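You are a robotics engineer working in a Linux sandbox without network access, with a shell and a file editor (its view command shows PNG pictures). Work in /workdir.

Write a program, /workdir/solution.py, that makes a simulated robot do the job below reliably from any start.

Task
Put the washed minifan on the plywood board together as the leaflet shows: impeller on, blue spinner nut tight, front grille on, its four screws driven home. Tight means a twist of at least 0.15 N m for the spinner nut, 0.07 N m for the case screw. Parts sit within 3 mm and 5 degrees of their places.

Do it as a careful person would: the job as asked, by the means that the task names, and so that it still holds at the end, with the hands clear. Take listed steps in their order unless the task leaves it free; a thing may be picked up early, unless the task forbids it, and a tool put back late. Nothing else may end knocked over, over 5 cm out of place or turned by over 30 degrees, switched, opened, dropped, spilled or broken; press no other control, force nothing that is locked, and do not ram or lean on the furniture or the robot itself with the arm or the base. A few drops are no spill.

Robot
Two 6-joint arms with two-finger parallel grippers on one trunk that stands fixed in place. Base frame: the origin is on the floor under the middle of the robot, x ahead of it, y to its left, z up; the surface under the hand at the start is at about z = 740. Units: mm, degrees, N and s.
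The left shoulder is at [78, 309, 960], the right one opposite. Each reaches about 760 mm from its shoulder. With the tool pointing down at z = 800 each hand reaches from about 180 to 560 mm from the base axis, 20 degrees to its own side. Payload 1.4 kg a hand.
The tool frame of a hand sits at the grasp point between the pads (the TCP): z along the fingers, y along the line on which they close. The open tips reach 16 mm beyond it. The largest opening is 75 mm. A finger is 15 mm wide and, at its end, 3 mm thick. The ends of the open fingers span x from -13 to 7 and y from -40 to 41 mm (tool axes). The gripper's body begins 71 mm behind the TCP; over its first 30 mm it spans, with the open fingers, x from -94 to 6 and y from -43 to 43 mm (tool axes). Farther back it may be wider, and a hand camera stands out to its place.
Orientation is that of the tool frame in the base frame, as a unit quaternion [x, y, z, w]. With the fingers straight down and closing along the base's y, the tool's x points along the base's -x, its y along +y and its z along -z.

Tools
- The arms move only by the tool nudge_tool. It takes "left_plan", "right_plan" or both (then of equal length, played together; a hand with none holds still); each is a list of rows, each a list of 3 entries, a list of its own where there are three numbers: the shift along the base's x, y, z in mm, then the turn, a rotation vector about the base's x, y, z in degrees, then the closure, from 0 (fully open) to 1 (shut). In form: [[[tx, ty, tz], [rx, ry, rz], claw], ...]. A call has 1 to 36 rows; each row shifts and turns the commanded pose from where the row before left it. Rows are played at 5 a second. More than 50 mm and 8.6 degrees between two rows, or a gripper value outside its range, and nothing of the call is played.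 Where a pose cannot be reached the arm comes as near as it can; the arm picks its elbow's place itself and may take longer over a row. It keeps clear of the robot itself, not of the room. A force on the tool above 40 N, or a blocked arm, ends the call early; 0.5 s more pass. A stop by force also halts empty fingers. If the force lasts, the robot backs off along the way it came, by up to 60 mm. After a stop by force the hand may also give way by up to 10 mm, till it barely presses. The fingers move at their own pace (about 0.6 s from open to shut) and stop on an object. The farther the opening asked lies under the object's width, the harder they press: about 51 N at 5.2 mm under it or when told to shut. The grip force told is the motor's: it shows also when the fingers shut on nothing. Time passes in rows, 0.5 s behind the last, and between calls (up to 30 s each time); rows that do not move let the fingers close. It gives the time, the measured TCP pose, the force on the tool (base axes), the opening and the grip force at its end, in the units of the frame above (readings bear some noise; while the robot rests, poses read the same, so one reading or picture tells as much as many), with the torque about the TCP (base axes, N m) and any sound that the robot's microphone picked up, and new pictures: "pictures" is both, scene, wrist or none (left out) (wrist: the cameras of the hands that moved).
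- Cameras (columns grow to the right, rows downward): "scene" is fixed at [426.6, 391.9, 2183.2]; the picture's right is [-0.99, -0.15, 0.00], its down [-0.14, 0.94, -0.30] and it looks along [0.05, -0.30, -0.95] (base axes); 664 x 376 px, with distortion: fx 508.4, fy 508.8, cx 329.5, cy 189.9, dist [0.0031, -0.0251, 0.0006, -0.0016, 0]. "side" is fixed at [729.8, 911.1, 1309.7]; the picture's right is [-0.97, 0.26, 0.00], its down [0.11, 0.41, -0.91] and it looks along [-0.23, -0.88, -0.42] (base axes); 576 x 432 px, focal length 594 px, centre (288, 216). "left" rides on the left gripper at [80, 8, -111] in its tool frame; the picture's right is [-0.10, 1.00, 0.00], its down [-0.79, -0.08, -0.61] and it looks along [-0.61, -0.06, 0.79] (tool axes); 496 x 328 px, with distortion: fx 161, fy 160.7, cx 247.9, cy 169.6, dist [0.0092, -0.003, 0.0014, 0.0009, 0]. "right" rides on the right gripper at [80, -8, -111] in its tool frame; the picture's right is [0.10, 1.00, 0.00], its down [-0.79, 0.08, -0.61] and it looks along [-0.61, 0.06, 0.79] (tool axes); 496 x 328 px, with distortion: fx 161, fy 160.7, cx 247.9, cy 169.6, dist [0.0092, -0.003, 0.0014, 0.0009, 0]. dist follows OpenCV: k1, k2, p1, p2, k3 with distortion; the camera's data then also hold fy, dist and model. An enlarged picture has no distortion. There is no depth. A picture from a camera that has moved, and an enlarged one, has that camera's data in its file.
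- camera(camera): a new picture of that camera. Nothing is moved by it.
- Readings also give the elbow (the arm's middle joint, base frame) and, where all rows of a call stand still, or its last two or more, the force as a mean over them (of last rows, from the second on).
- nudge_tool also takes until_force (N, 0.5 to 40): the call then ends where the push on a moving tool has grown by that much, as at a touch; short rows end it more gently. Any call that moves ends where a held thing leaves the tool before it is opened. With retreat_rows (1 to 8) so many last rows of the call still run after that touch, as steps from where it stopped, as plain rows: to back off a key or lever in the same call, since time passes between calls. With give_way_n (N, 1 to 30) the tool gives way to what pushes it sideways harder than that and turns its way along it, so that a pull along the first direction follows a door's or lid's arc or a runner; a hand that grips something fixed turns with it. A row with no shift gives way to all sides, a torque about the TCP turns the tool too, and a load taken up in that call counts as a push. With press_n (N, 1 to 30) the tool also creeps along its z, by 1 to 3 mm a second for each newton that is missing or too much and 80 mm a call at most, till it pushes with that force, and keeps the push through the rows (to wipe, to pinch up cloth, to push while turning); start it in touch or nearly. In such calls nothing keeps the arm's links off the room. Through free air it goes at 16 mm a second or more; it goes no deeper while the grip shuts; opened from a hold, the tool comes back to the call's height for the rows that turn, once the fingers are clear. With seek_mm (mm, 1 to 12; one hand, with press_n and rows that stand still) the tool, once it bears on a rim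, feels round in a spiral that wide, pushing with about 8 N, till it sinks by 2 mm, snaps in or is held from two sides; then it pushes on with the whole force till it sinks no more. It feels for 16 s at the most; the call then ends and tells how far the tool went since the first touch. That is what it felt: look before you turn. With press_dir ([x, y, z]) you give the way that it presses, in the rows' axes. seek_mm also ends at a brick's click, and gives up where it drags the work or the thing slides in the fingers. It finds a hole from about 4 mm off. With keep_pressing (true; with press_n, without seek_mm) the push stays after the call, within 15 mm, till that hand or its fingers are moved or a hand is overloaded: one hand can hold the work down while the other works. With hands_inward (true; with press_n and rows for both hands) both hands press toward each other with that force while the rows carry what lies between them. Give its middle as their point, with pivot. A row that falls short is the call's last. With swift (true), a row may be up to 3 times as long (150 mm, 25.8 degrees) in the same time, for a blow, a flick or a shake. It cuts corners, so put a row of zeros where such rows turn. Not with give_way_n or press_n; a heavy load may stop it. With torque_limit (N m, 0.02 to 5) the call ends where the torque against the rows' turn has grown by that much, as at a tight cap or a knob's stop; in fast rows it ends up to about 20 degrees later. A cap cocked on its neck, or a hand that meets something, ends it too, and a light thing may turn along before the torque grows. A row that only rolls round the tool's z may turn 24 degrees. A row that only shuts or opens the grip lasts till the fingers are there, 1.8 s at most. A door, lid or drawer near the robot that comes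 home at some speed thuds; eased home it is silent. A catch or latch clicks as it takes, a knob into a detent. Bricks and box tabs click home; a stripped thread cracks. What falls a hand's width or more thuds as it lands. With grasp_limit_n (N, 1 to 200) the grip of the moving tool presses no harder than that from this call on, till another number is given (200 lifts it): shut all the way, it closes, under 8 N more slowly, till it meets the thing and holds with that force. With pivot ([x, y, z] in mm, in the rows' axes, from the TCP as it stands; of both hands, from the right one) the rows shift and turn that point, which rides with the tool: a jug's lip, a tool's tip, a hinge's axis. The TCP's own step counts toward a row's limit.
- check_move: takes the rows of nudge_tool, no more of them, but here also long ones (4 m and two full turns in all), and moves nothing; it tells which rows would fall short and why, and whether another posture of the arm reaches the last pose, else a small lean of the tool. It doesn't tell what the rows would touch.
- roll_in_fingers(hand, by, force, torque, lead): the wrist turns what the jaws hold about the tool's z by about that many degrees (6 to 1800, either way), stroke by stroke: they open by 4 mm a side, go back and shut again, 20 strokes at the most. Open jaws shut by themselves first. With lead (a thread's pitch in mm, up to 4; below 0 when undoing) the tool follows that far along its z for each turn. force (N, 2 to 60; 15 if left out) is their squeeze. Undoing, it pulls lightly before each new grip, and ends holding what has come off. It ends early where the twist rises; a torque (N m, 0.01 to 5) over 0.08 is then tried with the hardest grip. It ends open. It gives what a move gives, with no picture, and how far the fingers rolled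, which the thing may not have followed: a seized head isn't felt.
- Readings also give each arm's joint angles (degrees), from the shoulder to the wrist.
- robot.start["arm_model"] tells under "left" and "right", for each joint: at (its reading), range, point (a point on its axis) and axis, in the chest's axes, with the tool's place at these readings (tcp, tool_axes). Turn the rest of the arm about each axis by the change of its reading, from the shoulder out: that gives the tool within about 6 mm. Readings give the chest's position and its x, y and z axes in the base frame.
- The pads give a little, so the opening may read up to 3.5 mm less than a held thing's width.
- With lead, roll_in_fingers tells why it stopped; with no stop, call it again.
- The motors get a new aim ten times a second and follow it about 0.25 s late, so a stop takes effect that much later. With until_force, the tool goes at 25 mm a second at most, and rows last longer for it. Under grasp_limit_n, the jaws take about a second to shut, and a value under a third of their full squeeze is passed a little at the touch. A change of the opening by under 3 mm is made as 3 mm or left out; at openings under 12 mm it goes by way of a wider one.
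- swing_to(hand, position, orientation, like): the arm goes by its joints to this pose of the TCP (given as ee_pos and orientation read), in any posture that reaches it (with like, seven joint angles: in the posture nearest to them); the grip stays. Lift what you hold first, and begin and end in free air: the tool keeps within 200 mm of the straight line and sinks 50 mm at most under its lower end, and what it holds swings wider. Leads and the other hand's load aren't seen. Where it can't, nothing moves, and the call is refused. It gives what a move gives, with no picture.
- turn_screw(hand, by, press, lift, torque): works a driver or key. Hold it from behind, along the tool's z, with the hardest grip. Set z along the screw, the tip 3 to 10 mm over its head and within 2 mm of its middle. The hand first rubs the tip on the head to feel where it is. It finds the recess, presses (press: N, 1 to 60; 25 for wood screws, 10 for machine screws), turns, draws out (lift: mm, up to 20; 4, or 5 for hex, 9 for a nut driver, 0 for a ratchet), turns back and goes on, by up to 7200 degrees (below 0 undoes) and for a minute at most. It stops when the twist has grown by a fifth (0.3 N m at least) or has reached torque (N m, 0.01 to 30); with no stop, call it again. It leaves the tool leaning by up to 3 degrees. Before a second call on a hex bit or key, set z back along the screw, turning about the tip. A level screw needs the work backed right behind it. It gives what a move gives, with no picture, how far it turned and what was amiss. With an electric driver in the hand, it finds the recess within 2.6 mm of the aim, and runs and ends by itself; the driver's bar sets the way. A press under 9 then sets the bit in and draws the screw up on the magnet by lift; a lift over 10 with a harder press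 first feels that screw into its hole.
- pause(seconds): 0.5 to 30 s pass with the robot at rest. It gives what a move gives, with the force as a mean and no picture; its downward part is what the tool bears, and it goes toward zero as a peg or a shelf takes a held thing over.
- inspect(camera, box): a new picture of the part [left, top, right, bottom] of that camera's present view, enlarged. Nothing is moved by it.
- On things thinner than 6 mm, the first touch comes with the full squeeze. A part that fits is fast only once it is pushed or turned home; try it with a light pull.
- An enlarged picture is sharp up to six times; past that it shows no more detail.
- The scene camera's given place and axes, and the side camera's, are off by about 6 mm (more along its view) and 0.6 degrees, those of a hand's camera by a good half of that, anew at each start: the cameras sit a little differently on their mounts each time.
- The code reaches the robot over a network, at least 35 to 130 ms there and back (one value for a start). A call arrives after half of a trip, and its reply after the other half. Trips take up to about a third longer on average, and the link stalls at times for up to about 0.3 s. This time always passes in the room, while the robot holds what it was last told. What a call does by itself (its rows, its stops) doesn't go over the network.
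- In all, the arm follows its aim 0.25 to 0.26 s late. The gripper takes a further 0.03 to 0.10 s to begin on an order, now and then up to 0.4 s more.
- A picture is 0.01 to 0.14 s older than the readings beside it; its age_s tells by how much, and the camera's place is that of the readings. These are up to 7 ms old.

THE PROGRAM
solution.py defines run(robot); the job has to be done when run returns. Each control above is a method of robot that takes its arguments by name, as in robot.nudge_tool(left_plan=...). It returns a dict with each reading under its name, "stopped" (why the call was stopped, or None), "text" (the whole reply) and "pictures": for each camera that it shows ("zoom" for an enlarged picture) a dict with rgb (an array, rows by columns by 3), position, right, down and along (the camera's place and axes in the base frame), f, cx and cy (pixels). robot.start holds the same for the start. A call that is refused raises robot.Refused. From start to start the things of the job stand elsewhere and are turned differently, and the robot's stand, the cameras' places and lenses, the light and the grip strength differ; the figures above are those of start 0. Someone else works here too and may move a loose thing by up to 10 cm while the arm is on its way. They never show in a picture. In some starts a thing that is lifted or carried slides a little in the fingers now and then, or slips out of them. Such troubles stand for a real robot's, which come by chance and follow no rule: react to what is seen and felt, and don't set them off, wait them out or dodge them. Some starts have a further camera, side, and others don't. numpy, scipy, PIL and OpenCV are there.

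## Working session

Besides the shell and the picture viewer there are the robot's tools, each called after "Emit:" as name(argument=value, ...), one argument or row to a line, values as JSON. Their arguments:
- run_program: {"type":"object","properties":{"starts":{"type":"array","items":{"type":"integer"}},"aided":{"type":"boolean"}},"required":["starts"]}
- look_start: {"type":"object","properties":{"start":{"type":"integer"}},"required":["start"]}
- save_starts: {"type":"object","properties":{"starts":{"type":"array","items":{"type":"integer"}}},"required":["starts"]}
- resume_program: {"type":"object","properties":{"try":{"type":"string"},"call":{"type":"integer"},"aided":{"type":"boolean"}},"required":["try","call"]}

Start 0 reads:
time: 0.0
left_ee_pos: [280.0, 431.3, 1000.6]
left_orientation: [-0.001, 1.0, 0.004, 0.0]
left_ft_force: [-0.2, 0.1, 0.8]
left_moment: [0.05, 0.01, 0.0]
left_finger_gap: 74.9
left_grasp_force: 0.1
left_joint angles: [-26.2, 4.9, 0.0, 94.8, 80.1, 90.5, -26.1]
left_elbow: [97.9, 319.0, 1223.1]
right_ee_pos: [329.9, -216.7, 1002.3]
right_orientation: [-0.001, 1.0, 0.001, 0.0]
right_ft_force: [-0.3, 0.2, 0.2]
right_moment: [0.02, 0.0, -0.02]
right_finger_gap: 74.9
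right_grasp_force: 0.0
right_joint angles: [14.8, 11.7, 0.0, 86.5, 81.8, 89.9, 14.8]
right_elbow: [130.9, -281.0, 1217.8]
chest position: [0.0, 0.1, 959.9]
chest axes: [[1.0, -0.0001, 0.0], [0.0001, 1.0, 0.0], [0.0, 0.0, 1.0]]
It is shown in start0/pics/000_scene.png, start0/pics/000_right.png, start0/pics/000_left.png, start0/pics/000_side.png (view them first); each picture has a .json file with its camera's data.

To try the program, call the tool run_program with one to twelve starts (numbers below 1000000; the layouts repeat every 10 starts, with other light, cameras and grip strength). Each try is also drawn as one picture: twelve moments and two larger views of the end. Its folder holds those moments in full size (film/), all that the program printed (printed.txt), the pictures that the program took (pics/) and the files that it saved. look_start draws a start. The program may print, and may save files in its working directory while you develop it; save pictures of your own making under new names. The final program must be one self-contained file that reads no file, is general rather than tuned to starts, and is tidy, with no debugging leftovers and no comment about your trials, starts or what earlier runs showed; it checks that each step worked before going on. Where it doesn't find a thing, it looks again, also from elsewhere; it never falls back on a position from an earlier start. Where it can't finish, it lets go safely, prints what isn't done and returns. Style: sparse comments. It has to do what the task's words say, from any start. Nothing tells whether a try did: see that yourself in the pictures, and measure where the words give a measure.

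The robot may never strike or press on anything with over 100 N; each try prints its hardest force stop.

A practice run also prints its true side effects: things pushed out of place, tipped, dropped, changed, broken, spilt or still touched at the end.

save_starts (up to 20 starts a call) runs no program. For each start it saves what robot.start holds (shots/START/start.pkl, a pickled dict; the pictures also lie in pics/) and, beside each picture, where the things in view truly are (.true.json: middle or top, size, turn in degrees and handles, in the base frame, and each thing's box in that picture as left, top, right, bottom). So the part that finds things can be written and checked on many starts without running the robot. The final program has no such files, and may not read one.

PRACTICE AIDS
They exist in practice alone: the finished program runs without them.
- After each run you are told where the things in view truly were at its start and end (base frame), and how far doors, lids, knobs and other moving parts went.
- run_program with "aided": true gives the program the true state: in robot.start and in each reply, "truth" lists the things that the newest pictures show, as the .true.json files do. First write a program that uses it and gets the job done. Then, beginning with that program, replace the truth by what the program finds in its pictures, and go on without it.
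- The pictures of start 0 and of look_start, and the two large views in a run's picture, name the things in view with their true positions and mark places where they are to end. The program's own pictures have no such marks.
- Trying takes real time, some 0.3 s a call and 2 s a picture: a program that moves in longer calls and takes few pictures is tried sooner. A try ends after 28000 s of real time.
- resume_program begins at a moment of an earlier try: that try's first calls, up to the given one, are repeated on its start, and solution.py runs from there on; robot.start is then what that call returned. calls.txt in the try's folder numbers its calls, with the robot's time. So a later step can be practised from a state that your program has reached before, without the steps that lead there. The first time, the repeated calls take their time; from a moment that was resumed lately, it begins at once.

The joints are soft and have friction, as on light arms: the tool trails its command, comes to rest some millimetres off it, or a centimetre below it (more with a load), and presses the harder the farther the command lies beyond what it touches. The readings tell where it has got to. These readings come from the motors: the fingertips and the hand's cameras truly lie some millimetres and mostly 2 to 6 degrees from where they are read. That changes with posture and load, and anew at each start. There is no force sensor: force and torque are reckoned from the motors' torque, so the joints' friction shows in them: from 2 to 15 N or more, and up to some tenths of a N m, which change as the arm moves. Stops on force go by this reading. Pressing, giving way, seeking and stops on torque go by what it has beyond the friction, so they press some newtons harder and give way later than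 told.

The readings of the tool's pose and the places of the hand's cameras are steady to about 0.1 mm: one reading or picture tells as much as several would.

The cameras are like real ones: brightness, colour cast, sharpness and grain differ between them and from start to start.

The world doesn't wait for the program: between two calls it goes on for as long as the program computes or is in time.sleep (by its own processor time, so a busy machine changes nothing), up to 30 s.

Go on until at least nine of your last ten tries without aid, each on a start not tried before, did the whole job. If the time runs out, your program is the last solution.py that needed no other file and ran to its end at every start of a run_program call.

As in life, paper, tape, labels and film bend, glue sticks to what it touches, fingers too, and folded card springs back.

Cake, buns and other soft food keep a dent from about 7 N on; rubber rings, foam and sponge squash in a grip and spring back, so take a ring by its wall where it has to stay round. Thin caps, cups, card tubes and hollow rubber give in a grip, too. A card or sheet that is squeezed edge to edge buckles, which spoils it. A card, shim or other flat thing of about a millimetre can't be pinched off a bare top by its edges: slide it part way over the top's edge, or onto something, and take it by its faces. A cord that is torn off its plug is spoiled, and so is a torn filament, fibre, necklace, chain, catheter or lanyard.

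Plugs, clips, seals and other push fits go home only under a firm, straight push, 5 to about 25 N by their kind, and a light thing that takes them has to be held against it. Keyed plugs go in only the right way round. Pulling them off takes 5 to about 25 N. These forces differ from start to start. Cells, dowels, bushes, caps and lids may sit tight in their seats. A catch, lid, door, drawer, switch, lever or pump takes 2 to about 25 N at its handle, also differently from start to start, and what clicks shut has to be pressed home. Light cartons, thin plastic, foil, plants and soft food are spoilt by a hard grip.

```bash
cd /workdir; ls -laR . | head -60; for f in start0/pics/*.json; do echo $f; cat $f; echo; done; nproc; free -g; python3 -c "import cv2, scipy, numpy; print(cv2.__version__, scipy.__version__, numpy.__version__)"; pip list 2>/dev/null
```

```text
.:
total 16
drwxr-xr-x  4 agent agent 4096 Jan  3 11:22 .
drwxr-xr-x 22 root  root  4096 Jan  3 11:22 ..
drwxr-xr-x  2 agent agent 4096 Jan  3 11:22 pics
drwxr-xr-x  3 agent agent 4096 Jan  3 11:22 start0

./pics:
total 8
drwxr-xr-x 2 agent agent 4096 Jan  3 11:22 .
drwxr-xr-x 4 agent agent 4096 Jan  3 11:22 ..

./start0:
total 12
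drwxr-xr-x 3 agent agent 4096 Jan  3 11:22 .
drwxr-xr-x 4 agent agent 4096 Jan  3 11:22 ..
drwxr-xr-x 2 agent agent 4096 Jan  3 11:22 pics

./start0/pics:
total 1256
drwxr-xr-x 2 agent agent   4096 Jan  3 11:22 .
drwxr-xr-x 3 agent agent   4096 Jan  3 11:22 ..
-rw-r--r-- 1 agent agent    272 Jan  1  1970 000_left.json
-rw-r--r-- 1 agent agent 225612 Jan  1  1970 000_left.png
-rw-r--r-- 1 agent agent    272 Jan  1  1970 000_right.json
-rw-r--r-- 1 agent agent 238347 Jan  1  1970 000_right.png
-rw-r--r-- 1 agent agent    276 Jan  1  1970 000_scene.json
-rw-r--r-- 1 agent agent 369001 Jan  1  1970 000_scene.png
-rw-r--r-- 1 agent agent    196 Jan  1  1970 000_side.json
-rw-r--r-- 1 agent agent 415298 Jan  1  1970 000_side.png
start0/pics/000_left.json
{"position": [200.3, 438.5, 1112.7], "right": [0.0953, 0.9954, 0.0078], "down": [0.788, -0.0802, 0.6104], "along": [0.6082, -0.052, -0.7921], "f": 161.0, "cx": 247.9, "cy": 169.6, "fy": 160.7, "dist": [0.0092, -0.003, 0.0014, 0.0009, 0], "model": "radial", "age_s": 0.044}
start0/pics/000_right.json
{"position": [250.7, -223.5, 1115.1], "right": [-0.0985, 0.9952, 0.0022], "down": [0.7878, 0.0766, 0.6112], "along": [0.608, 0.062, -0.7915], "f": 161.0, "cx": 247.9, "cy": 169.6, "fy": 160.7, "dist": [0.0092, -0.003, 0.0014, 0.0009, 0], "model": "radial", "age_s": 0.033}
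start0/pics/000_scene.json
{"position": [426.6, 391.9, 2183.2], "right": [-0.9884, -0.1521, 0.0], "down": [-0.1449, 0.9417, -0.3037], "along": [0.0462, -0.3002, -0.9528], "f": 508.4, "cx": 329.5, "cy": 189.9, "fy": 508.8, "dist": [0.0031, -0.0251, 0.0006, -0.0016, 0], "model": "radial", "age_s": 0.031}
start0/pics/000_side.json
{"position": [729.8, 911.1, 1309.7], "right": [-0.9663, 0.2574, 0.0], "down": [0.1083, 0.4066, -0.9072], "along": [-0.2336, -0.8766, -0.4207], "f": 593.5, "cx": 288.0, "cy": 216.0, "age_s": 0.036}
2
               total        used        free      shared  buff/cache   available
Mem:               3           0           3           0           0           3
Swap:              0           0           0
4.12.0 1.16.1 2.3.5
```

View /workdir/start0/pics/000_scene.png

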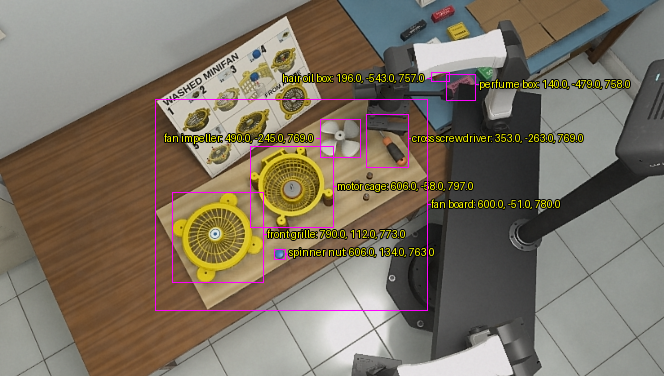

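View /workdir/start0/pics/000_right.png

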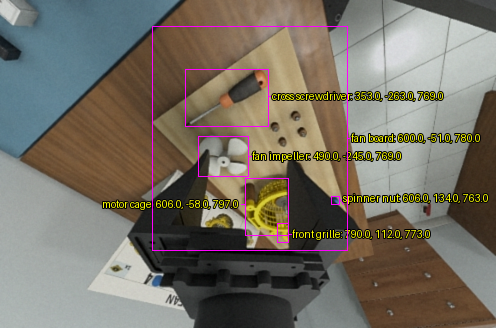

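View /workdir/start0/pics/000_left.png

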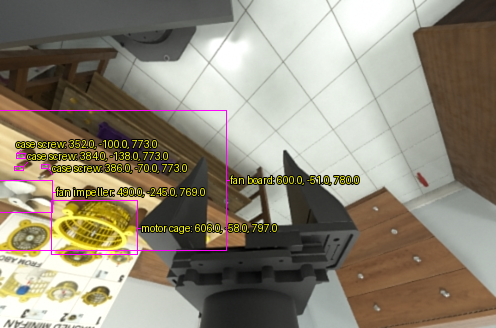

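View /workdir/start0/pics/000_side.png

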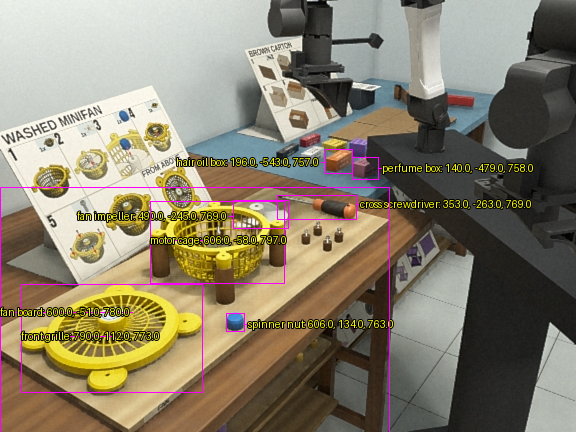

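Emit:
save_starts(
  starts=[0,1,2,3,4,5,6,7,8,9,10,11,12,13,14,15,16,17,18,19],
)

```text
shots/0: start.pkl, pics/000_scene.true.json, pics/000_right.true.json, pics/000_left.true.json, pics/000_side.true.json
shots/1: start.pkl, pics/000_scene.true.json, pics/000_right.true.json, pics/000_left.true.json, pics/000_side.true.json
shots/2: start.pkl, pics/000_scene.true.json, pics/000_right.true.json, pics/000_left.true.json, pics/000_side.true.json
shots/3: start.pkl, pics/000_scene.true.json, pics/000_right.true.json, pics/000_left.true.json, pics/000_side.true.json
shots/4: start.pkl, pics/000_scene.true.json, pics/000_right.true.json, pics/000_left.true.json, pics/000_side.true.json
shots/5: start.pkl, pics/000_scene.true.json, pics/000_right.true.json, pics/000_left.true.json, pics/000_side.true.json
shots/6: start.pkl, pics/000_scene.true.json, pics/000_right.true.json, pics/000_left.true.json, pics/000_side.true.json
shots/7: start.pkl, pics/000_scene.true.json, pics/000_right.true.json, pics/000_left.true.json, pics/000_side.true.json
shots/8: start.pkl, pics/000_scene.true.json, pics/000_right.true.json, pics/000_left.true.json, pics/000_side.true.json
shots/9: start.pkl, pics/000_scene.true.json, pics/000_right.true.json, pics/000_left.true.json, pics/000_side.true.json
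shots/10: start.pkl, pics/000_scene.true.json, pics/000_right.true.json, pics/000_left.true.json, pics/000_side.true.json
shots/11: start.pkl, pics/000_scene.true.json, pics/000_right.true.json, pics/000_left.true.json, pics/000_side.true.json
shots/12: start.pkl, pics/000_scene.true.json, pics/000_right.true.json, pics/000_left.true.json, pics/000_side.true.json
shots/13: start.pkl, pics/000_scene.true.json, pics/000_right.true.json, pics/000_left.true.json, pics/000_side.true.json
shots/14: start.pkl, pics/000_scene.true.json, pics/000_right.true.json, pics/000_left.true.json, pics/000_side.true.json
shots/15: start.pkl, pics/000_scene.true.json, pics/000_right.true.json, pics/000_left.true.json, pics/000_side.true.json
shots/16: start.pkl, pics/000_scene.true.json, pics/000_right.true.json, pics/000_left.true.json, pics/000_side.true.json
shots/17: start.pkl, pics/000_scene.true.json, pics/000_right.true.json, pics/000_left.true.json, pics/000_side.true.json
shots/18: start.pkl, pics/000_scene.true.json, pics/000_right.true.json, pics/000_left.true.json, pics/000_side.true.json
shots/19: start.pkl, pics/000_scene.true.json, pics/000_right.true.json, pics/000_left.true.json, pics/000_side.true.json
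```

```bash
cd /workdir; ls shots/0/pics; for f in shots/0/pics/*.true.json; do echo $f; cat $f; echo; done; python3 -c "
import pickle, numpy as np
s=pickle.load(open('shots/0/start.pkl','rb'))
for k,v in s.items():
    if k=='pictures':
        for c,p in v.items(): print(c,{a:(b.shape if a=='rgb' else b) for a,b in p.items()})
    else: print(k,':',v)
"; for i in $(seq 0 19); do echo $i $(ls shots/$i/pics/*.png); done
```

```text
000_left.json
000_left.png
000_left.true.json
000_right.json
000_right.png
000_right.true.json
000_scene.json
000_scene.png
000_scene.true.json
000_side.json
000_side.png
000_side.true.json
shots/0/pics/000_left.true.json
{"time_s": 0.0, "things": [{"name": "fan impeller", "centre": [490.0, -245.0, 769.0], "size": [135.0, 135.0, 30.0], "yaw": -139.0, "tilt": 0, "foot_top_z": [754.0, 784.0], "box": [-9, 180, 52, 212]}, {"name": "front grille", "centre": [790.0, 112.0, 773.0], "size": [203.0, 203.0, 39.0], "yaw": -139.0, "tilt": 0, "foot_top_z": [754.0, 793.0]}, {"name": "spinner nut", "centre": [606.0, 134.0, 763.0], "size": [28.0, 27.0, 19.0], "yaw": -139.0, "tilt": 0, "foot_top_z": [754.0, 773.0]}, {"name": "case screw", "centre": [386.0, -70.0, 773.0], "size": [9.0, 9.0, 19.0], "yaw": -139.0, "tilt": 0, "foot_top_z": [764.0, 782.0], "box": [41, 164, 48, 168]}, {"name": "case screw", "centre": [384.0, -138.0, 773.0], "size": [9.0, 9.0, 19.0], "yaw": -139.0, "tilt": 0, "foot_top_z": [764.0, 782.0], "box": [14, 166, 23, 170]}, {"name": "case screw", "centre": [352.0, -100.0, 773.0], "size": [9.0, 9.0, 19.0], "yaw": -139.0, "tilt": 0, "foot_top_z": [764.0, 782.0], "box": [16, 153, 25, 158]}, {"name": "cross screwdriver", "centre": [353.0, -263.0, 769.0], "size": [204.0, 34.0, 31.0], "yaw": -49.0, "tilt": 0, "foot_top_z": [754.0, 785.0], "handles":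 [[317.0, -220.0, 769.0]]}, {"name": "motor cage", "centre": [606.0, -58.0, 797.0], "size": [184.0, 201.0, 87.0], "yaw": -139.0, "tilt": 0, "foot_top_z": [754.0, 841.0], "box": [51, 200, 137, 254]}, {"name": "fan board", "centre": [600.0, -51.0, 780.0], "size": [740.0, 330.0, 81.0], "yaw": -139.0, "tilt": 0, "foot_top_z": [740.0, 821.0], "box": [-18, 110, 226, 250]}, {"name": "perfume box", "centre": [140.0, -479.0, 758.0], "size": [85.0, 36.0, 36.0], "yaw": -142.0, "tilt": 0, "foot_top_z": [740.0, 776.0]}, {"name": "hair oil box", "centre": [196.0, -543.0, 757.0], "size": [90.0, 34.0, 34.0], "yaw": -137.0, "tilt": 0, "foot_top_z": [740.0, 774.0]}]}
shots/0/pics/000_right.true.json
{"time_s": 0.0, "things": [{"name": "fan impeller", "centre": [490.0, -245.0, 769.0], "size": [135.0, 135.0, 30.0], "yaw": -139.0, "tilt": 0, "foot_top_z": [754.0, 784.0], "box": [198, 136, 248, 176]}, {"name": "front grille", "centre": [790.0, 112.0, 773.0], "size": [203.0, 203.0, 39.0], "yaw": -139.0, "tilt": 0, "foot_top_z": [754.0, 793.0], "box": [277, 223, 288, 242]}, {"name": "spinner nut", "centre": [606.0, 134.0, 763.0], "size": [28.0, 27.0, 19.0], "yaw": -139.0, "tilt": 0, "foot_top_z": [754.0, 773.0], "box": [331, 196, 339, 204]}, {"name": "case screw", "centre": [386.0, -70.0, 773.0], "size": [9.0, 9.0, 19.0], "yaw": -139.0, "tilt": 0, "foot_top_z": [764.0, 782.0]}, {"name": "case screw", "centre": [384.0, -138.0, 773.0], "size": [9.0, 9.0, 19.0], "yaw": -139.0, "tilt": 0, "foot_top_z": [764.0, 782.0]}, {"name": "case screw", "centre": [352.0, -100.0, 773.0], "size": [9.0, 9.0, 19.0], "yaw": -139.0, "tilt": 0, "foot_top_z": [764.0, 782.0]}, {"name": "cross screwdriver", "centre": [353.0, -263.0, 769.0], "size": [204.0, 34.0, 31.0], "yaw": -49.0, "tilt": 0, "foot_top_z": [754.0, 785.0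], "handles": [[317.0, -220.0, 769.0]], "box": [185, 69, 268, 126]}, {"name": "motor cage", "centre": [606.0, -58.0, 797.0], "size": [184.0, 201.0, 87.0], "yaw": -139.0, "tilt": 0, "foot_top_z": [754.0, 841.0], "box": [245, 178, 288, 235]}, {"name": "fan board", "centre": [600.0, -51.0, 780.0], "size": [740.0, 330.0, 81.0], "yaw": -139.0, "tilt": 0, "foot_top_z": [740.0, 821.0], "box": [152, 26, 347, 250]}, {"name": "perfume box", "centre": [140.0, -479.0, 758.0], "size": [85.0, 36.0, 36.0], "yaw": -142.0, "tilt": 0, "foot_top_z": [740.0, 776.0]}, {"name": "hair oil box", "centre": [196.0, -543.0, 757.0], "size": [90.0, 34.0, 34.0], "yaw": -137.0, "tilt": 0, "foot_top_z": [740.0, 774.0]}]}
shots/0/pics/000_scene.true.json
{"time_s": 0.0, "things": [{"name": "fan impeller", "centre": [490.0, -245.0, 769.0], "size": [135.0, 135.0, 30.0], "yaw": -139.0, "tilt": 0, "foot_top_z": [754.0, 784.0], "box": [320, 119, 360, 157]}, {"name": "front grille", "centre": [790.0, 112.0, 773.0], "size": [203.0, 203.0, 39.0], "yaw": -139.0, "tilt": 0, "foot_top_z": [754.0, 793.0], "box": [172, 192, 263, 282]}, {"name": "spinner nut", "centre": [606.0, 134.0, 763.0], "size": [28.0, 27.0, 19.0], "yaw": -139.0, "tilt": 0, "foot_top_z": [754.0, 773.0], "box": [274, 249, 285, 259]}, {"name": "case screw", "centre": [386.0, -70.0, 773.0], "size": [9.0, 9.0, 19.0], "yaw": -139.0, "tilt": 0, "foot_top_z": [764.0, 782.0]}, {"name": "case screw", "centre": [384.0, -138.0, 773.0], "size": [9.0, 9.0, 19.0], "yaw": -139.0, "tilt": 0, "foot_top_z": [764.0, 782.0]}, {"name": "case screw", "centre": [352.0, -100.0, 773.0], "size": [9.0, 9.0, 19.0], "yaw": -139.0, "tilt": 0, "foot_top_z": [764.0, 782.0]}, {"name": "cross screwdriver", "centre": [353.0, -263.0, 769.0], "size": [204.0, 34.0, 31.0], "yaw": -49.0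, "tilt": 0, "foot_top_z": [754.0, 785.0], "handles": [[317.0, -220.0, 769.0]], "box": [366, 114, 408, 167]}, {"name": "motor cage", "centre": [606.0, -58.0, 797.0], "size": [184.0, 201.0, 87.0], "yaw": -139.0, "tilt": 0, "foot_top_z": [754.0, 841.0], "box": [250, 146, 333, 227]}, {"name": "fan board", "centre": [600.0, -51.0, 780.0], "size": [740.0, 330.0, 81.0], "yaw": -139.0, "tilt": 0, "foot_top_z": [740.0, 821.0], "box": [155, 99, 427, 310]}, {"name": "perfume box", "centre": [140.0, -479.0, 758.0], "size": [85.0, 36.0, 36.0], "yaw": -142.0, "tilt": 0, "foot_top_z": [740.0, 776.0], "box": [446, 74, 475, 100]}, {"name": "hair oil box", "centre": [196.0, -543.0, 757.0], "size": [90.0, 34.0, 34.0], "yaw": -137.0, "tilt": 0, "foot_top_z": [740.0, 774.0], "box": [431, 72, 449, 81]}]}
shots/0/pics/000_side.true.json
{"time_s": 0.0, "things": [{"name": "fan impeller", "centre": [490.0, -245.0, 769.0], "size": [135.0, 135.0, 30.0], "yaw": -139.0, "tilt": 0, "foot_top_z": [754.0, 784.0], "box": [233, 200, 288, 228]}, {"name": "front grille", "centre": [790.0, 112.0, 773.0], "size": [203.0, 203.0, 39.0], "yaw": -139.0, "tilt": 0, "foot_top_z": [754.0, 793.0], "box": [21, 284, 202, 392]}, {"name": "spinner nut", "centre": [606.0, 134.0, 763.0], "size": [28.0, 27.0, 19.0], "yaw": -139.0, "tilt": 0, "foot_top_z": [754.0, 773.0], "box": [226, 313, 244, 331]}, {"name": "case screw", "centre": [386.0, -70.0, 773.0], "size": [9.0, 9.0, 19.0], "yaw": -139.0, "tilt": 0, "foot_top_z": [764.0, 782.0]}, {"name": "case screw", "centre": [384.0, -138.0, 773.0], "size": [9.0, 9.0, 19.0], "yaw": -139.0, "tilt": 0, "foot_top_z": [764.0, 782.0]}, {"name": "case screw", "centre": [352.0, -100.0, 773.0], "size": [9.0, 9.0, 19.0], "yaw": -139.0, "tilt": 0, "foot_top_z": [764.0, 782.0]}, {"name":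 "cross screwdriver", "centre": [353.0, -263.0, 769.0], "size": [204.0, 34.0, 31.0], "yaw": -49.0, "tilt": 0, "foot_top_z": [754.0, 785.0], "handles": [[317.0, -220.0, 769.0]], "box": [277, 195, 356, 219]}, {"name": "motor cage", "centre": [606.0, -58.0, 797.0], "size": [184.0, 201.0, 87.0], "yaw": -139.0, "tilt": 0, "foot_top_z": [754.0, 841.0], "box": [150, 201, 284, 283]}, {"name": "fan board", "centre": [600.0, -51.0, 780.0], "size": [740.0, 330.0, 81.0], "yaw": -139.0, "tilt": 0, "foot_top_z": [740.0, 821.0], "box": [0, 187, 389, 432]}, {"name": "perfume box", "centre": [140.0, -479.0, 758.0], "size": [85.0, 36.0, 36.0], "yaw": -142.0, "tilt": 0, "foot_top_z": [740.0, 776.0], "box": [352, 157, 378, 179]}, {"name": "hair oil box", "centre": [196.0, -543.0, 757.0], "size": [90.0, 34.0, 34.0], "yaw": -137.0, "tilt": 0, "foot_top_z": [740.0, 774.0], "box": [325, 149, 352, 173]}]}
stopped : None
text : time: 0.0
left_ee_pos: [280.0, 431.3, 1000.6]
left_orientation: [-0.001, 1.0, 0.004, 0.0]
left_ft_force: [-0.2, 0.1, 0.8]
left_moment: [0.05, 0.01, 0.0]
left_finger_gap: 74.9
left_grasp_force: 0.1
left_joint angles: [-26.2, 4.9, 0.0, 94.8, 80.1, 90.5, -26.1]
left_elbow: [97.9, 319.0, 1223.1]
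right_ee_pos: [329.9, -216.7, 1002.3]
right_orientation: [-0.001, 1.0, 0.001, 0.0]
right_ft_force: [-0.3, 0.2, 0.2]
right_moment: [0.02, 0.0, -0.02]
right_finger_gap: 74.9
right_grasp_force: 0.0
right_joint angles: [14.8, 11.7, 0.0, 86.5, 81.8, 89.9, 14.8]
right_elbow: [130.9, -281.0, 1217.8]
chest position: [0.0, 0.1, 959.9]
chest axes: [[1.0, -0.0001, 0.0], [0.0001, 1.0, 0.0], [0.0, 0.0, 1.0]]
time : 0.0
left_ee_pos : [280.0, 431.3, 1000.6]
left_orientation : [-0.001, 1.0, 0.004, 0.0]
left_ft_force : [-0.2, 0.1, 0.8]
left_moment : [0.05, 0.01, 0.0]
left_finger_gap : 74.9
left_grasp_force : 0.1
left_joint angles : [-26.2, 4.9, 0.0, 94.8, 80.1, 90.5, -26.1]
left_elbow : [97.9, 319.0, 1223.1]
right_ee_pos : [329.9, -216.7, 1002.3]
right_orientation : [-0.001, 1.0, 0.001, 0.0]
right_ft_force : [-0.3, 0.2, 0.2]
right_moment : [0.02, 0.0, -0.02]
right_finger_gap : 74.9
right_grasp_force : 0.0
right_joint angles : [14.8, 11.7, 0.0, 86.5, 81.8, 89.9, 14.8]
right_elbow : [130.9, -281.0, 1217.8]
chest position : [0.0, 0.1, 959.9]
chest axes : [[1.0, -0.0001, 0.0], [0.0001, 1.0, 0.0], [0.0, 0.0, 1.0]]
scene {'position': array([ 426.6,  391.9, 2183.2]), 'right': array([-0.9884, -0.1521,  0.    ]), 'down': array([-0.1449,  0.9417, -0.3037]), 'along': array([ 0.0462, -0.3002, -0.9528]), 'f': 508.4, 'cx': 329.5, 'cy': 189.9, 'fy': 508.8, 'dist': array([ 0.0031, -0.0251,  0.0006, -0.0016,  0.    ]), 'model': 'radial', 'age_s': 0.031, 'rgb': (376, 664, 3)}
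right {'position': array([ 250.7, -223.5, 1115.1]), 'right': array([-0.0985,  0.9952,  0.0022]), 'down': array([0.7878, 0.0766, 0.6112]), 'along': array([ 0.608 ,  0.062 , -0.7915]), 'f': 161.0, 'cx': 247.9, 'cy': 169.6, 'fy': 160.7, 'dist': array([ 0.0092, -0.003 ,  0.0014,  0.0009,  0.    ]), 'model': 'radial', 'age_s': 0.033, 'rgb': (328, 496, 3)}
left {'position': array([ 200.3,  438.5, 1112.7]), 'right': array([0.0953, 0.9954, 0.0078]), 'down': array([ 0.788 , -0.0802,  0.6104]), 'along': array([ 0.6082, -0.052 , -0.7921]), 'f': 161.0, 'cx': 247.9, 'cy': 169.6, 'fy': 160.7, 'dist': array([ 0.0092, -0.003 ,  0.0014,  0.0009,  0.    ]), 'model': 'radial', 'age_s': 0.044, 'rgb': (328, 496, 3)}
side {'position': array([ 729.8,  911.1, 1309.7]), 'right': array([-0.9663,  0.2574,  0.    ]), 'down': array([ 0.1083,  0.4066, -0.9072]), 'along': array([-0.2336, -0.8766, -0.4207]), 'f': 593.5, 'cx': 288.0, 'cy': 216.0, 'age_s': 0.036, 'rgb': (432, 576, 3)}
arm_model : {'left': {'at': [-26.19, 4.92, 0.0, 94.8, 80.11, 90.45, -26.06], 'range': [[-148.0, 173.0], [-88.0, 118.0], [0.0, 0.0], [2.0, 175.0], [-88.0, 88.0], [2.0, 178.0], [-118.0, 118.0]], 'point': [[60.0, 300.0, -40.9], [78.0, 308.8, 0.0], [78.0, 308.8, 0.0], [98.3, 318.8, 263.0], [324.0, 429.8, 280.8], [359.7, 447.4, 206.9], [324.2, 430.3, 171.5]], 'axis': [[0.0, 0.0, -1.0], [-0.4414, 0.8973, 0.0], [0.0, 0.0, 0.0], [-0.4414, 0.8973, 0.0], [-0.4414, 0.8973, 0.0], [0.8973, 0.4414, 0.0031], [0.0007, -0.0085, 1.0]], 'slides': [False, False, False, False, False, False, False], 'tcp': [280.1, 431.3, 40.6], 'tool_axes': [[-1.0, -0.0023, 0.0007], [-0.0023, 1.0, 0.0085], [-0.0007, 0.0085, -1.0]]}, 'right': {'at': [14.81, 11.74, 0.0, 86.5, 81.76, 89.87, 14.75], 'range': [[-148.0, 173.0], [-88.0, 118.0], [0.0, 0.0], [2.0, 175.0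], [-88.0, 88.0], [2.0, 178.0], [-118.0, 118.0]], 'point': [[60.0, -300.0, -40.9], [79.3, -294.9, 0.0], [79.3, -294.9, 0.0], [131.3, -281.1, 258.5], [374.0, -217.0, 282.7], [412.2, -206.9, 208.7], [374.0, -216.9, 173.4]], 'axis': [[0.0, 0.0, 1.0], [-0.2556, 0.9668, 0.0], [0.0, 0.0, 0.0], [-0.2556, 0.9668, 0.0], [-0.2556, 0.9668, 0.0], [-0.9668, -0.2556, 0.0], [-0.0006, 0.0023, -1.0]], 'slides': [False, False, False, False, False, False, False], 'tcp': [329.9, -216.7, 42.4], 'tool_axes': [[-1.0, -0.001, 0.0006], [-0.001, 1.0, 0.0023], [-0.0006, 0.0023, -1.0]]}}
0 shots/0/pics/000_left.png shots/0/pics/000_right.png shots/0/pics/000_scene.png shots/0/pics/000_side.png
1 shots/1/pics/000_left.png shots/1/pics/000_right.png shots/1/pics/000_scene.png shots/1/pics/000_side.png
2 shots/2/pics/000_left.png shots/2/pics/000_right.png shots/2/pics/000_scene.png shots/2/pics/000_side.png
3 shots/3/pics/000_left.png shots/3/pics/000_right.png shots/3/pics/000_scene.png shots/3/pics/000_side.png
4 shots/4/pics/000_left.png shots/4/pics/000_right.png shots/4/pics/000_scene.png shots/4/pics/000_side.png
5 shots/5/pics/000_left.png shots/5/pics/000_right.png shots/5/pics/000_scene.png shots/5/pics/000_side.png
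6 shots/6/pics/000_left.png shots/6/pics/000_right.png shots/6/pics/000_scene.png shots/6/pics/000_side.png
7 shots/7/pics/000_left.png shots/7/pics/000_right.png shots/7/pics/000_scene.png shots/7/pics/000_side.png
8 shots/8/pics/000_left.png shots/8/pics/000_right.png shots/8/pics/000_scene.png shots/8/pics/000_side.png
9 shots/9/pics/000_left.png shots/9/pics/000_right.png shots/9/pics/000_scene.png shots/9/pics/000_side.png
10 shots/10/pics/000_left.png shots/10/pics/000_right.png shots/10/pics/000_scene.png shots/10/pics/000_side.png
11 shots/11/pics/000_left.png shots/11/pics/000_right.png shots/11/pics/000_scene.png shots/11/pics/000_side.png
12 shots/12/pics/000_left.png shots/12/pics/000_right.png shots/12/pics/000_scene.png shots/12/pics/000_side.png
13 shots/13/pics/000_left.png shots/13/pics/000_right.png shots/13/pics/000_scene.png shots/13/pics/000_side.png
14 shots/14/pics/000_left.png shots/14/pics/000_right.png shots/14/pics/000_scene.png shots/14/pics/000_side.png
15 shots/15/pics/000_left.png shots/15/pics/000_right.png shots/15/pics/000_scene.png shots/15/pics/000_side.png
16 shots/16/pics/000_left.png shots/16/pics/000_right.png shots/16/pics/000_scene.png shots/16/pics/000_side.png
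17 shots/17/pics/000_left.png shots/17/pics/000_right.png shots/17/pics/000_scene.png shots/17/pics/000_side.png
18 shots/18/pics/000_left.png shots/18/pics/000_right.png shots/18/pics/000_scene.png shots/18/pics/000_side.png
19 shots/19/pics/000_left.png shots/19/pics/000_right.png shots/19/pics/000_scene.png shots/19/pics/000_side.png
```

```bash
cd /workdir; mkdir -p dev v; cat > dev/mont.py <<'E'
import cv2, numpy as np, sys
def mont(ims, cols, out, scale=1, labels=None):
    ims=[cv2.imread(i) if isinstance(i,str) else i for i in ims]
    ims=[cv2.resize(i,None,fx=scale,fy=scale,interpolation=cv2.INTER_AREA if scale<1 else cv2.INTER_CUBIC) if scale!=1 else i.copy() for i in ims]
    h=max(i.shape[0] for i in ims); w=max(i.shape[1] for i in ims)
    rows=(len(ims)+cols-1)//cols
    M=np.zeros((rows*h,cols*w,3),np.uint8)
    for k,i in enumerate(ims):
        if labels: cv2.putText(i,str(labels[k]),(4,16),0,0.55,(255,0,255),2)
        M[k//cols*h:k//cols*h+i.shape[0],k%cols*w:k%cols*w+i.shape[1]]=i
    cv2.imwrite(out,M)
if __name__=='__main__':
    import os
    mont(sys.argv[4:],int(sys.argv[2]),sys.argv[1],float(sys.argv[3]),[os.path.basename(a)[:-4] for a in sys.argv[4:]])
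E
python3 - <<'E'
import sys; sys.path.insert(0,'dev')
from mont import mont
mont([f'shots/{i}/pics/000_scene.png' for i in range(10)],3,'v/a.png',1,list(range(10)))
mont([f'shots/{i}/pics/000_side.png' for i in range(10)],4,'v/b.png',0.85,list(range(10)))
import json,pickle,numpy as np
for i in range(20):
    th={}
    for c in ['scene','side','left','right']:
        for t in json.load(open(f'shots/{i}/pics/000_{c}.true.json'))['things']:
            th[(t['name'],tuple(t['centre']))]=t
    s=pickle.load(open(f'shots/{i}/start.pkl','rb'))
    print('---',i,s['left_ee_pos'],s['right_ee_pos'],s['pictures']['scene']['position'],s['pictures']['side']['position'])
    if i>10: continue
    for k,t in sorted(th.items()):
        if any(w in t['name'] for w in ['fan','grille','nut','screw','cage']): print('  ',t['name'],t['centre'],t['size'],t['yaw'],t['foot_top_z'],t.get('handles',''))
E
```

```text
--- 0 [280.0, 431.3, 1000.6] [329.9, -216.7, 1002.3] [ 426.6  391.9 2183.2] [ 729.8  911.1 1309.7]
   case screw [352.0, -100.0, 773.0] [9.0, 9.0, 19.0] -139.0 [764.0, 782.0] 
   case screw [384.0, -138.0, 773.0] [9.0, 9.0, 19.0] -139.0 [764.0, 782.0] 
   case screw [386.0, -70.0, 773.0] [9.0, 9.0, 19.0] -139.0 [764.0, 782.0] 
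   cross screwdriver [353.0, -263.0, 769.0] [204.0, 34.0, 31.0] -49.0 [754.0, 785.0] [[317.0, -220.0, 769.0]]
   fan board [600.0, -51.0, 780.0] [740.0, 330.0, 81.0] -139.0 [740.0, 821.0] 
   fan impeller [490.0, -245.0, 769.0] [135.0, 135.0, 30.0] -139.0 [754.0, 784.0] 
   front grille [790.0, 112.0, 773.0] [203.0, 203.0, 39.0] -139.0 [754.0, 793.0] 
   motor cage [606.0, -58.0, 797.0] [184.0, 201.0, 87.0] -139.0 [754.0, 841.0] 
   spinner nut [606.0, 134.0, 763.0] [28.0, 27.0, 19.0] -139.0 [754.0, 773.0] 
--- 1 [274.9, 441.1, 1000.1] [287.3, -168.2, 1032.1] [-199.3  170.1 1552.7] [ 921.8 1226.3 1382. ]
   case screw [350.0, -79.0, 773.0] [9.0, 9.0, 19.0] -138.0 [764.0, 782.0] 
   case screw [384.0, -117.0, 773.0] [9.0, 9.0, 19.0] -138.0 [764.0, 782.0] 
   case screw [384.0, -49.0, 773.0] [9.0, 9.0, 19.0] -138.0 [764.0, 782.0] 
   case screw [417.0, -87.0, 773.0] [9.0, 9.0, 19.0] -138.0 [764.0, 782.0] 
   cross screwdriver [355.0, -243.0, 769.0] [204.0, 34.0, 31.0] -48.0 [754.0, 785.0] [[318.0, -200.0, 769.0]]
   fan board [598.0, -26.0, 780.0] [740.0, 330.0, 81.0] -138.0 [740.0, 821.0] 
   fan impeller [491.0, -222.0, 769.0] [135.0, 135.0, 30.0] -138.0 [754.0, 784.0] 
   front grille [784.0, 140.0, 773.0] [203.0, 203.0, 39.0] -138.0 [754.0, 793.0] 
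   motor cage [603.0, -33.0, 797.0] [184.0, 201.0, 87.0] -138.0 [754.0, 841.0] 
   spinner nut [580.0, 155.0, 763.0] [28.0, 27.0, 19.0] 47.0 [754.0, 773.0] 
--- 2 [270.0, 446.4, 1001.9] [289.8, -164.8, 1002.3] [ 663.2 -368.8 1669.5] [  189.8 -1071.1  1238. ]
   case screw [458.0, -122.0, 773.0] [9.0, 9.0, 19.0] -76.0 [764.0, 782.0] 
   case screw [469.0, -166.0, 773.0] [9.0, 9.0, 19.0] -76.0 [764.0, 782.0] 
   case screw [517.0, -154.0, 773.0] [9.0, 9.0, 19.0] -76.0 [764.0, 782.0] 
   cross screwdriver [615.0, -238.0, 769.0] [204.0, 34.0, 31.0] 14.0 [754.0, 785.0] [[560.0, -252.0, 769.0]]
   fan board [539.0, 78.0, 780.0] [740.0, 330.0, 81.0] -76.0 [740.0, 821.0] 
   fan impeller [661.0, -109.0, 769.0] [135.0, 135.0, 30.0] -76.0 [754.0, 784.0] 
   front grille [480.0, 321.0, 773.0] [203.0, 203.0, 39.0] -76.0 [754.0, 793.0] 
   motor cage [547.0, 80.0, 797.0] [184.0, 201.0, 87.0] -76.0 [754.0, 841.0] 
   spinner nut [377.0, 149.0, 763.0] [28.0, 27.0, 19.0] -9.0 [754.0, 773.0] 
--- 3 [255.6, 470.4, 1002.2] [265.5, -453.3, 1001.0] [ 495.  -936.7 1241.2] [-169.7 -664.5 1241.3]
   case screw [456.0, -97.0, 773.0] [9.0, 9.0, 19.0] -95.0 [764.0, 782.0] 
   case screw [460.0, -52.0, 773.0] [9.0, 9.0, 19.0] -95.0 [764.0, 782.0] 
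   case screw [506.0, -102.0, 773.0] [9.0, 9.0, 19.0] -95.0 [764.0, 782.0] 
   case screw [510.0, -57.0, 773.0] [9.0, 9.0, 19.0] -95.0 [764.0, 782.0] 
   cross screwdriver [570.0, -214.0, 769.0] [204.0, 34.0, 31.0] -5.0 [754.0, 785.0] [[514.0, -208.0, 769.0]]
   fan impeller [656.0, -106.0, 769.0] [135.0, 135.0, 30.0] -95.0 [754.0, 784.0] 
   front grille [625.0, 359.0, 773.0] [203.0, 203.0, 39.0] -95.0 [754.0, 793.0] 
   spinner nut [477.0, 247.0, 763.0] [28.0, 27.0, 19.0] -95.0 [754.0, 773.0] 
--- 4 [260.4, 459.9, 1027.1] [293.7, -157.5, 1022.8] [-372.2  213.9 1211.6] [ 555.3 1012.5 1211.5]
   case screw [376.0, -46.0, 773.0] [9.0, 9.0, 19.0] -135.0 [764.0, 782.0] 
   case screw [407.0, -14.0, 773.0] [9.0, 9.0, 19.0] -135.0 [764.0, 782.0] 
   case screw [411.0, -82.0, 773.0] [9.0, 9.0, 19.0] -135.0 [764.0, 782.0] 
   case screw [443.0, -50.0, 773.0] [9.0, 9.0, 19.0] -135.0 [764.0, 782.0] 
   cross screwdriver [390.0, -209.0, 769.0] [204.0, 34.0, 31.0] -45.0 [754.0, 785.0] [[350.0, -169.0, 769.0]]
   fan impeller [525.0, -180.0, 769.0] [135.0, 135.0, 30.0] -135.0 [754.0, 784.0] 
   front grille [796.0, 199.0, 773.0] [203.0, 203.0, 39.0] -135.0 [754.0, 793.0] 
   motor cage [626.0, 16.0, 797.0] [184.0, 201.0, 87.0] -135.0 [754.0, 841.0] 
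   spinner nut [618.0, 223.0, 763.0] [28.0, 27.0, 19.0] -77.0 [754.0, 773.0] 
--- 5 [281.6, 429.8, 1001.6] [289.8, -168.7, 1023.9] [ 482.9  952.8 1227.3] [ 479.8 1667.8 1453.9]
   case screw [358.0, -105.0, 773.0] [9.0, 9.0, 19.0] -139.0 [764.0, 782.0] 
   case screw [391.0, -143.0, 773.0] [9.0, 9.0, 19.0] -139.0 [764.0, 782.0] 
   case screw [392.0, -76.0, 773.0] [9.0, 9.0, 19.0] -139.0 [764.0, 782.0] 
   cross screwdriver [361.0, -268.0, 769.0] [204.0, 34.0, 31.0] -49.0 [754.0, 785.0] [[324.0, -226.0, 769.0]]
   fan board [607.0, -56.0, 780.0] [740.0, 330.0, 81.0] -139.0 [740.0, 821.0] 
   fan impeller [497.0, -250.0, 769.0] [135.0, 135.0, 30.0] -139.0 [754.0, 784.0] 
   front grille [771.0, 86.0, 773.0] [203.0, 203.0, 39.0] -140.0 [754.0, 793.0] 
   motor cage [612.0, -62.0, 797.0] [184.0, 201.0, 87.0] -139.0 [754.0, 841.0] 
   spinner nut [611.0, 130.0, 763.0] [28.0, 27.0, 19.0] -139.0 [754.0, 773.0] 
--- 6 [275.0, 440.0, 1000.8] [280.1, -180.2, 1002.5] [ 185.9  120.  1800.6] [-126.  -899.5 1399. ]
   cross screwdriver [525.0, -289.0, 769.0] [204.0, 34.0, 31.0] -15.0 [754.0, 785.0] [[470.0, -275.0, 769.0]]
   fan impeller [627.0, -197.0, 769.0] [135.0, 135.0, 30.0] -105.0 [754.0, 784.0] 
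   front grille [671.0, 267.0, 773.0] [203.0, 203.0, 39.0] -105.0 [754.0, 793.0] 
   motor cage [616.0, 23.0, 797.0] [184.0, 201.0, 87.0] -105.0 [754.0, 841.0] 
   spinner nut [507.0, 181.0, 763.0] [28.0, 27.0, 19.0] -105.0 [754.0, 773.0] 
--- 7 [284.6, 423.7, 1000.3] [318.6, -231.6, 1002.6] [ 109.1 -719.8 1111.1] [ -49.3  715.2 1111. ]
   case screw [416.0, -201.0, 773.0] [9.0, 9.0, 19.0] -101.0 [764.0, 782.0] 
   case screw [425.0, -157.0, 773.0] [9.0, 9.0, 19.0] -101.0 [764.0, 782.0] 
   case screw [465.0, -211.0, 773.0] [9.0, 9.0, 19.0] -101.0 [764.0, 782.0] 
   case screw [474.0, -167.0, 773.0] [9.0, 9.0, 19.0] -101.0 [764.0, 782.0] 
   cross screwdriver [518.0, -328.0, 769.0] [204.0, 34.0, 31.0] -11.0 [754.0, 785.0] [[463.0, -317.0, 769.0]]
   fan board [581.0, -10.0, 780.0] [740.0, 330.0, 81.0] -101.0 [740.0, 821.0] 
   fan impeller [614.0, -230.0, 769.0] [135.0, 135.0, 30.0] -101.0 [754.0, 784.0] 
   front grille [630.0, 236.0, 773.0] [203.0, 203.0, 39.0] -101.0 [754.0, 793.0] 
   motor cage [590.0, -11.0, 797.0] [184.0, 201.0, 87.0] -101.0 [754.0, 841.0] 
   spinner nut [465.0, 151.0, 763.0] [28.0, 27.0, 19.0] -26.0 [754.0, 773.0] 
--- 8 [268.4, 449.5, 1000.4] [304.4, -139.2, 1002.9] [-182.9  270.3 1544.7] [1168.8 1111.  1463.7]
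   case screw [351.0, -62.0, 773.0] [9.0, 9.0, 19.0] -137.0 [764.0, 782.0] 
   case screw [384.0, -32.0, 773.0] [9.0, 9.0, 19.0] -137.0 [764.0, 782.0] 
   case screw [385.0, -99.0, 773.0] [9.0, 9.0, 19.0] -137.0 [764.0, 782.0] 
   case screw [418.0, -68.0, 773.0] [9.0, 9.0, 19.0] -137.0 [764.0, 782.0] 
   cross screwdriver [359.0, -225.0, 769.0] [204.0, 34.0, 31.0] -47.0 [754.0, 785.0] [[321.0, -184.0, 769.0]]
   fan board [598.0, -4.0, 780.0] [740.0, 330.0, 81.0] -137.0 [740.0, 821.0] 
   fan impeller [494.0, -202.0, 769.0] [135.0, 135.0, 30.0] -137.0 [754.0, 784.0] 
   front grille [806.0, 162.0, 773.0] [203.0, 203.0, 39.0] -61.0 [754.0, 793.0] 
   motor cage [603.0, -11.0, 797.0] [184.0, 201.0, 87.0] -137.0 [754.0, 841.0] 
   spinner nut [596.0, 181.0, 763.0] [28.0, 27.0, 19.0] -137.0 [754.0, 773.0] 
--- 9 [279.1, 433.5, 1002.1] [237.8, -485.5, 1003.0] [ 190.1 -965.7 1233. ] [ 455.3  888.6 1241.4]
   case screw [468.0, -184.0, 773.0] [9.0, 9.0, 19.0] -99.0 [764.0, 782.0] 
   case screw [475.0, -139.0, 773.0] [9.0, 9.0, 19.0] -99.0 [764.0, 782.0] 
   case screw [518.0, -192.0, 773.0] [9.0, 9.0, 19.0] -99.0 [764.0, 782.0] 
   case screw [525.0, -147.0, 773.0] [9.0, 9.0, 19.0] -99.0 [764.0, 782.0] 
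   cross screwdriver [576.0, -307.0, 769.0] [204.0, 34.0, 31.0] -9.0 [754.0, 785.0] [[520.0, -298.0, 769.0]]
   fan impeller [668.0, -205.0, 769.0] [135.0, 135.0, 30.0] -99.0 [754.0, 784.0] 
   front grille [664.0, 261.0, 773.0] [203.0, 203.0, 39.0] -99.0 [754.0, 793.0] 
   spinner nut [510.0, 159.0, 763.0] [28.0, 27.0, 19.0] -99.0 [754.0, 773.0] 
--- 10 [259.2, 88.5, 1002.3] [295.6, -154.9, 1002.8] [ 893.7  806.7 1130.4] [ 579.1 1560.5 1460.7]
   case screw [386.0, -70.0, 773.0] [9.0, 9.0, 19.0] -139.0 [764.0, 782.0] 
   case screw [418.0, -108.0, 773.0] [9.0, 9.0, 19.0] -139.0 [764.0, 782.0] 
   cross screwdriver [353.0, -263.0, 769.0] [204.0, 34.0, 31.0] -49.0 [754.0, 785.0] [[317.0, -220.0, 769.0]]
   fan board [600.0, -51.0, 780.0] [740.0, 330.0, 81.0] -139.0 [740.0, 821.0] 
   fan impeller [490.0, -245.0, 769.0] [135.0, 135.0, 30.0] -139.0 [754.0, 784.0] 
   front grille [790.0, 112.0, 773.0] [203.0, 203.0, 39.0] -139.0 [754.0, 793.0] 
   motor cage [606.0, -58.0, 797.0] [184.0, 201.0, 87.0] -139.0 [754.0, 841.0] 
   spinner nut [606.0, 134.0, 763.0] [28.0, 27.0, 19.0] -139.0 [754.0, 773.0] 
--- 11 [257.2, 90.2, 1002.4] [306.9, -131.5, 1002.6] [ 702.4  893.8 1214.6] [-265.6 -109.6 1188.3]
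--- 12 [254.9, 97.5, 1026.0] [283.8, -175.4, 1002.6] [ 316.4   79.4 1820.4] [ 338.7 -723.6 1260.8]
--- 13 [255.1, 470.1, 1002.5] [265.5, -453.2, 1000.9] [ 515.3 -923.7 1279.4] [ 143.  -105.2 1864.1]
--- 14 [259.7, 459.7, 1000.2] [294.9, -156.2, 1002.6] [ 636.1 1012.6 1180.1] [-360.4  -47.5 1180.2]
--- 15 [264.8, 68.9, 1002.7] [324.7, -225.8, 1002.5] [-555.7  -30.3 1400.9] [ 518.6  786.8 1269.1]
--- 16 [275.3, 440.1, 1000.7] [240.4, -477.4, 1033.9] [ 118.2 -960.4 1169.6] [ 819.8 -789.2 1513.1]
--- 17 [285.5, 424.2, 999.9] [329.3, -216.1, 1002.7] [ 243.5 -753.2 1199.4] [ 874.6 -676.2 1294. ]
--- 18 [270.3, 452.5, 1001.2] [293.2, -160.1, 1002.4] [-375.8  247.3 1176. ] [ 916.2  872.2 1316.8]
--- 19 [279.5, 434.1, 1001.8] [327.0, -220.8, 1002.7] [ 354.9 -676.3 1395.7] [-245.4 -803.8 1357.8]
```

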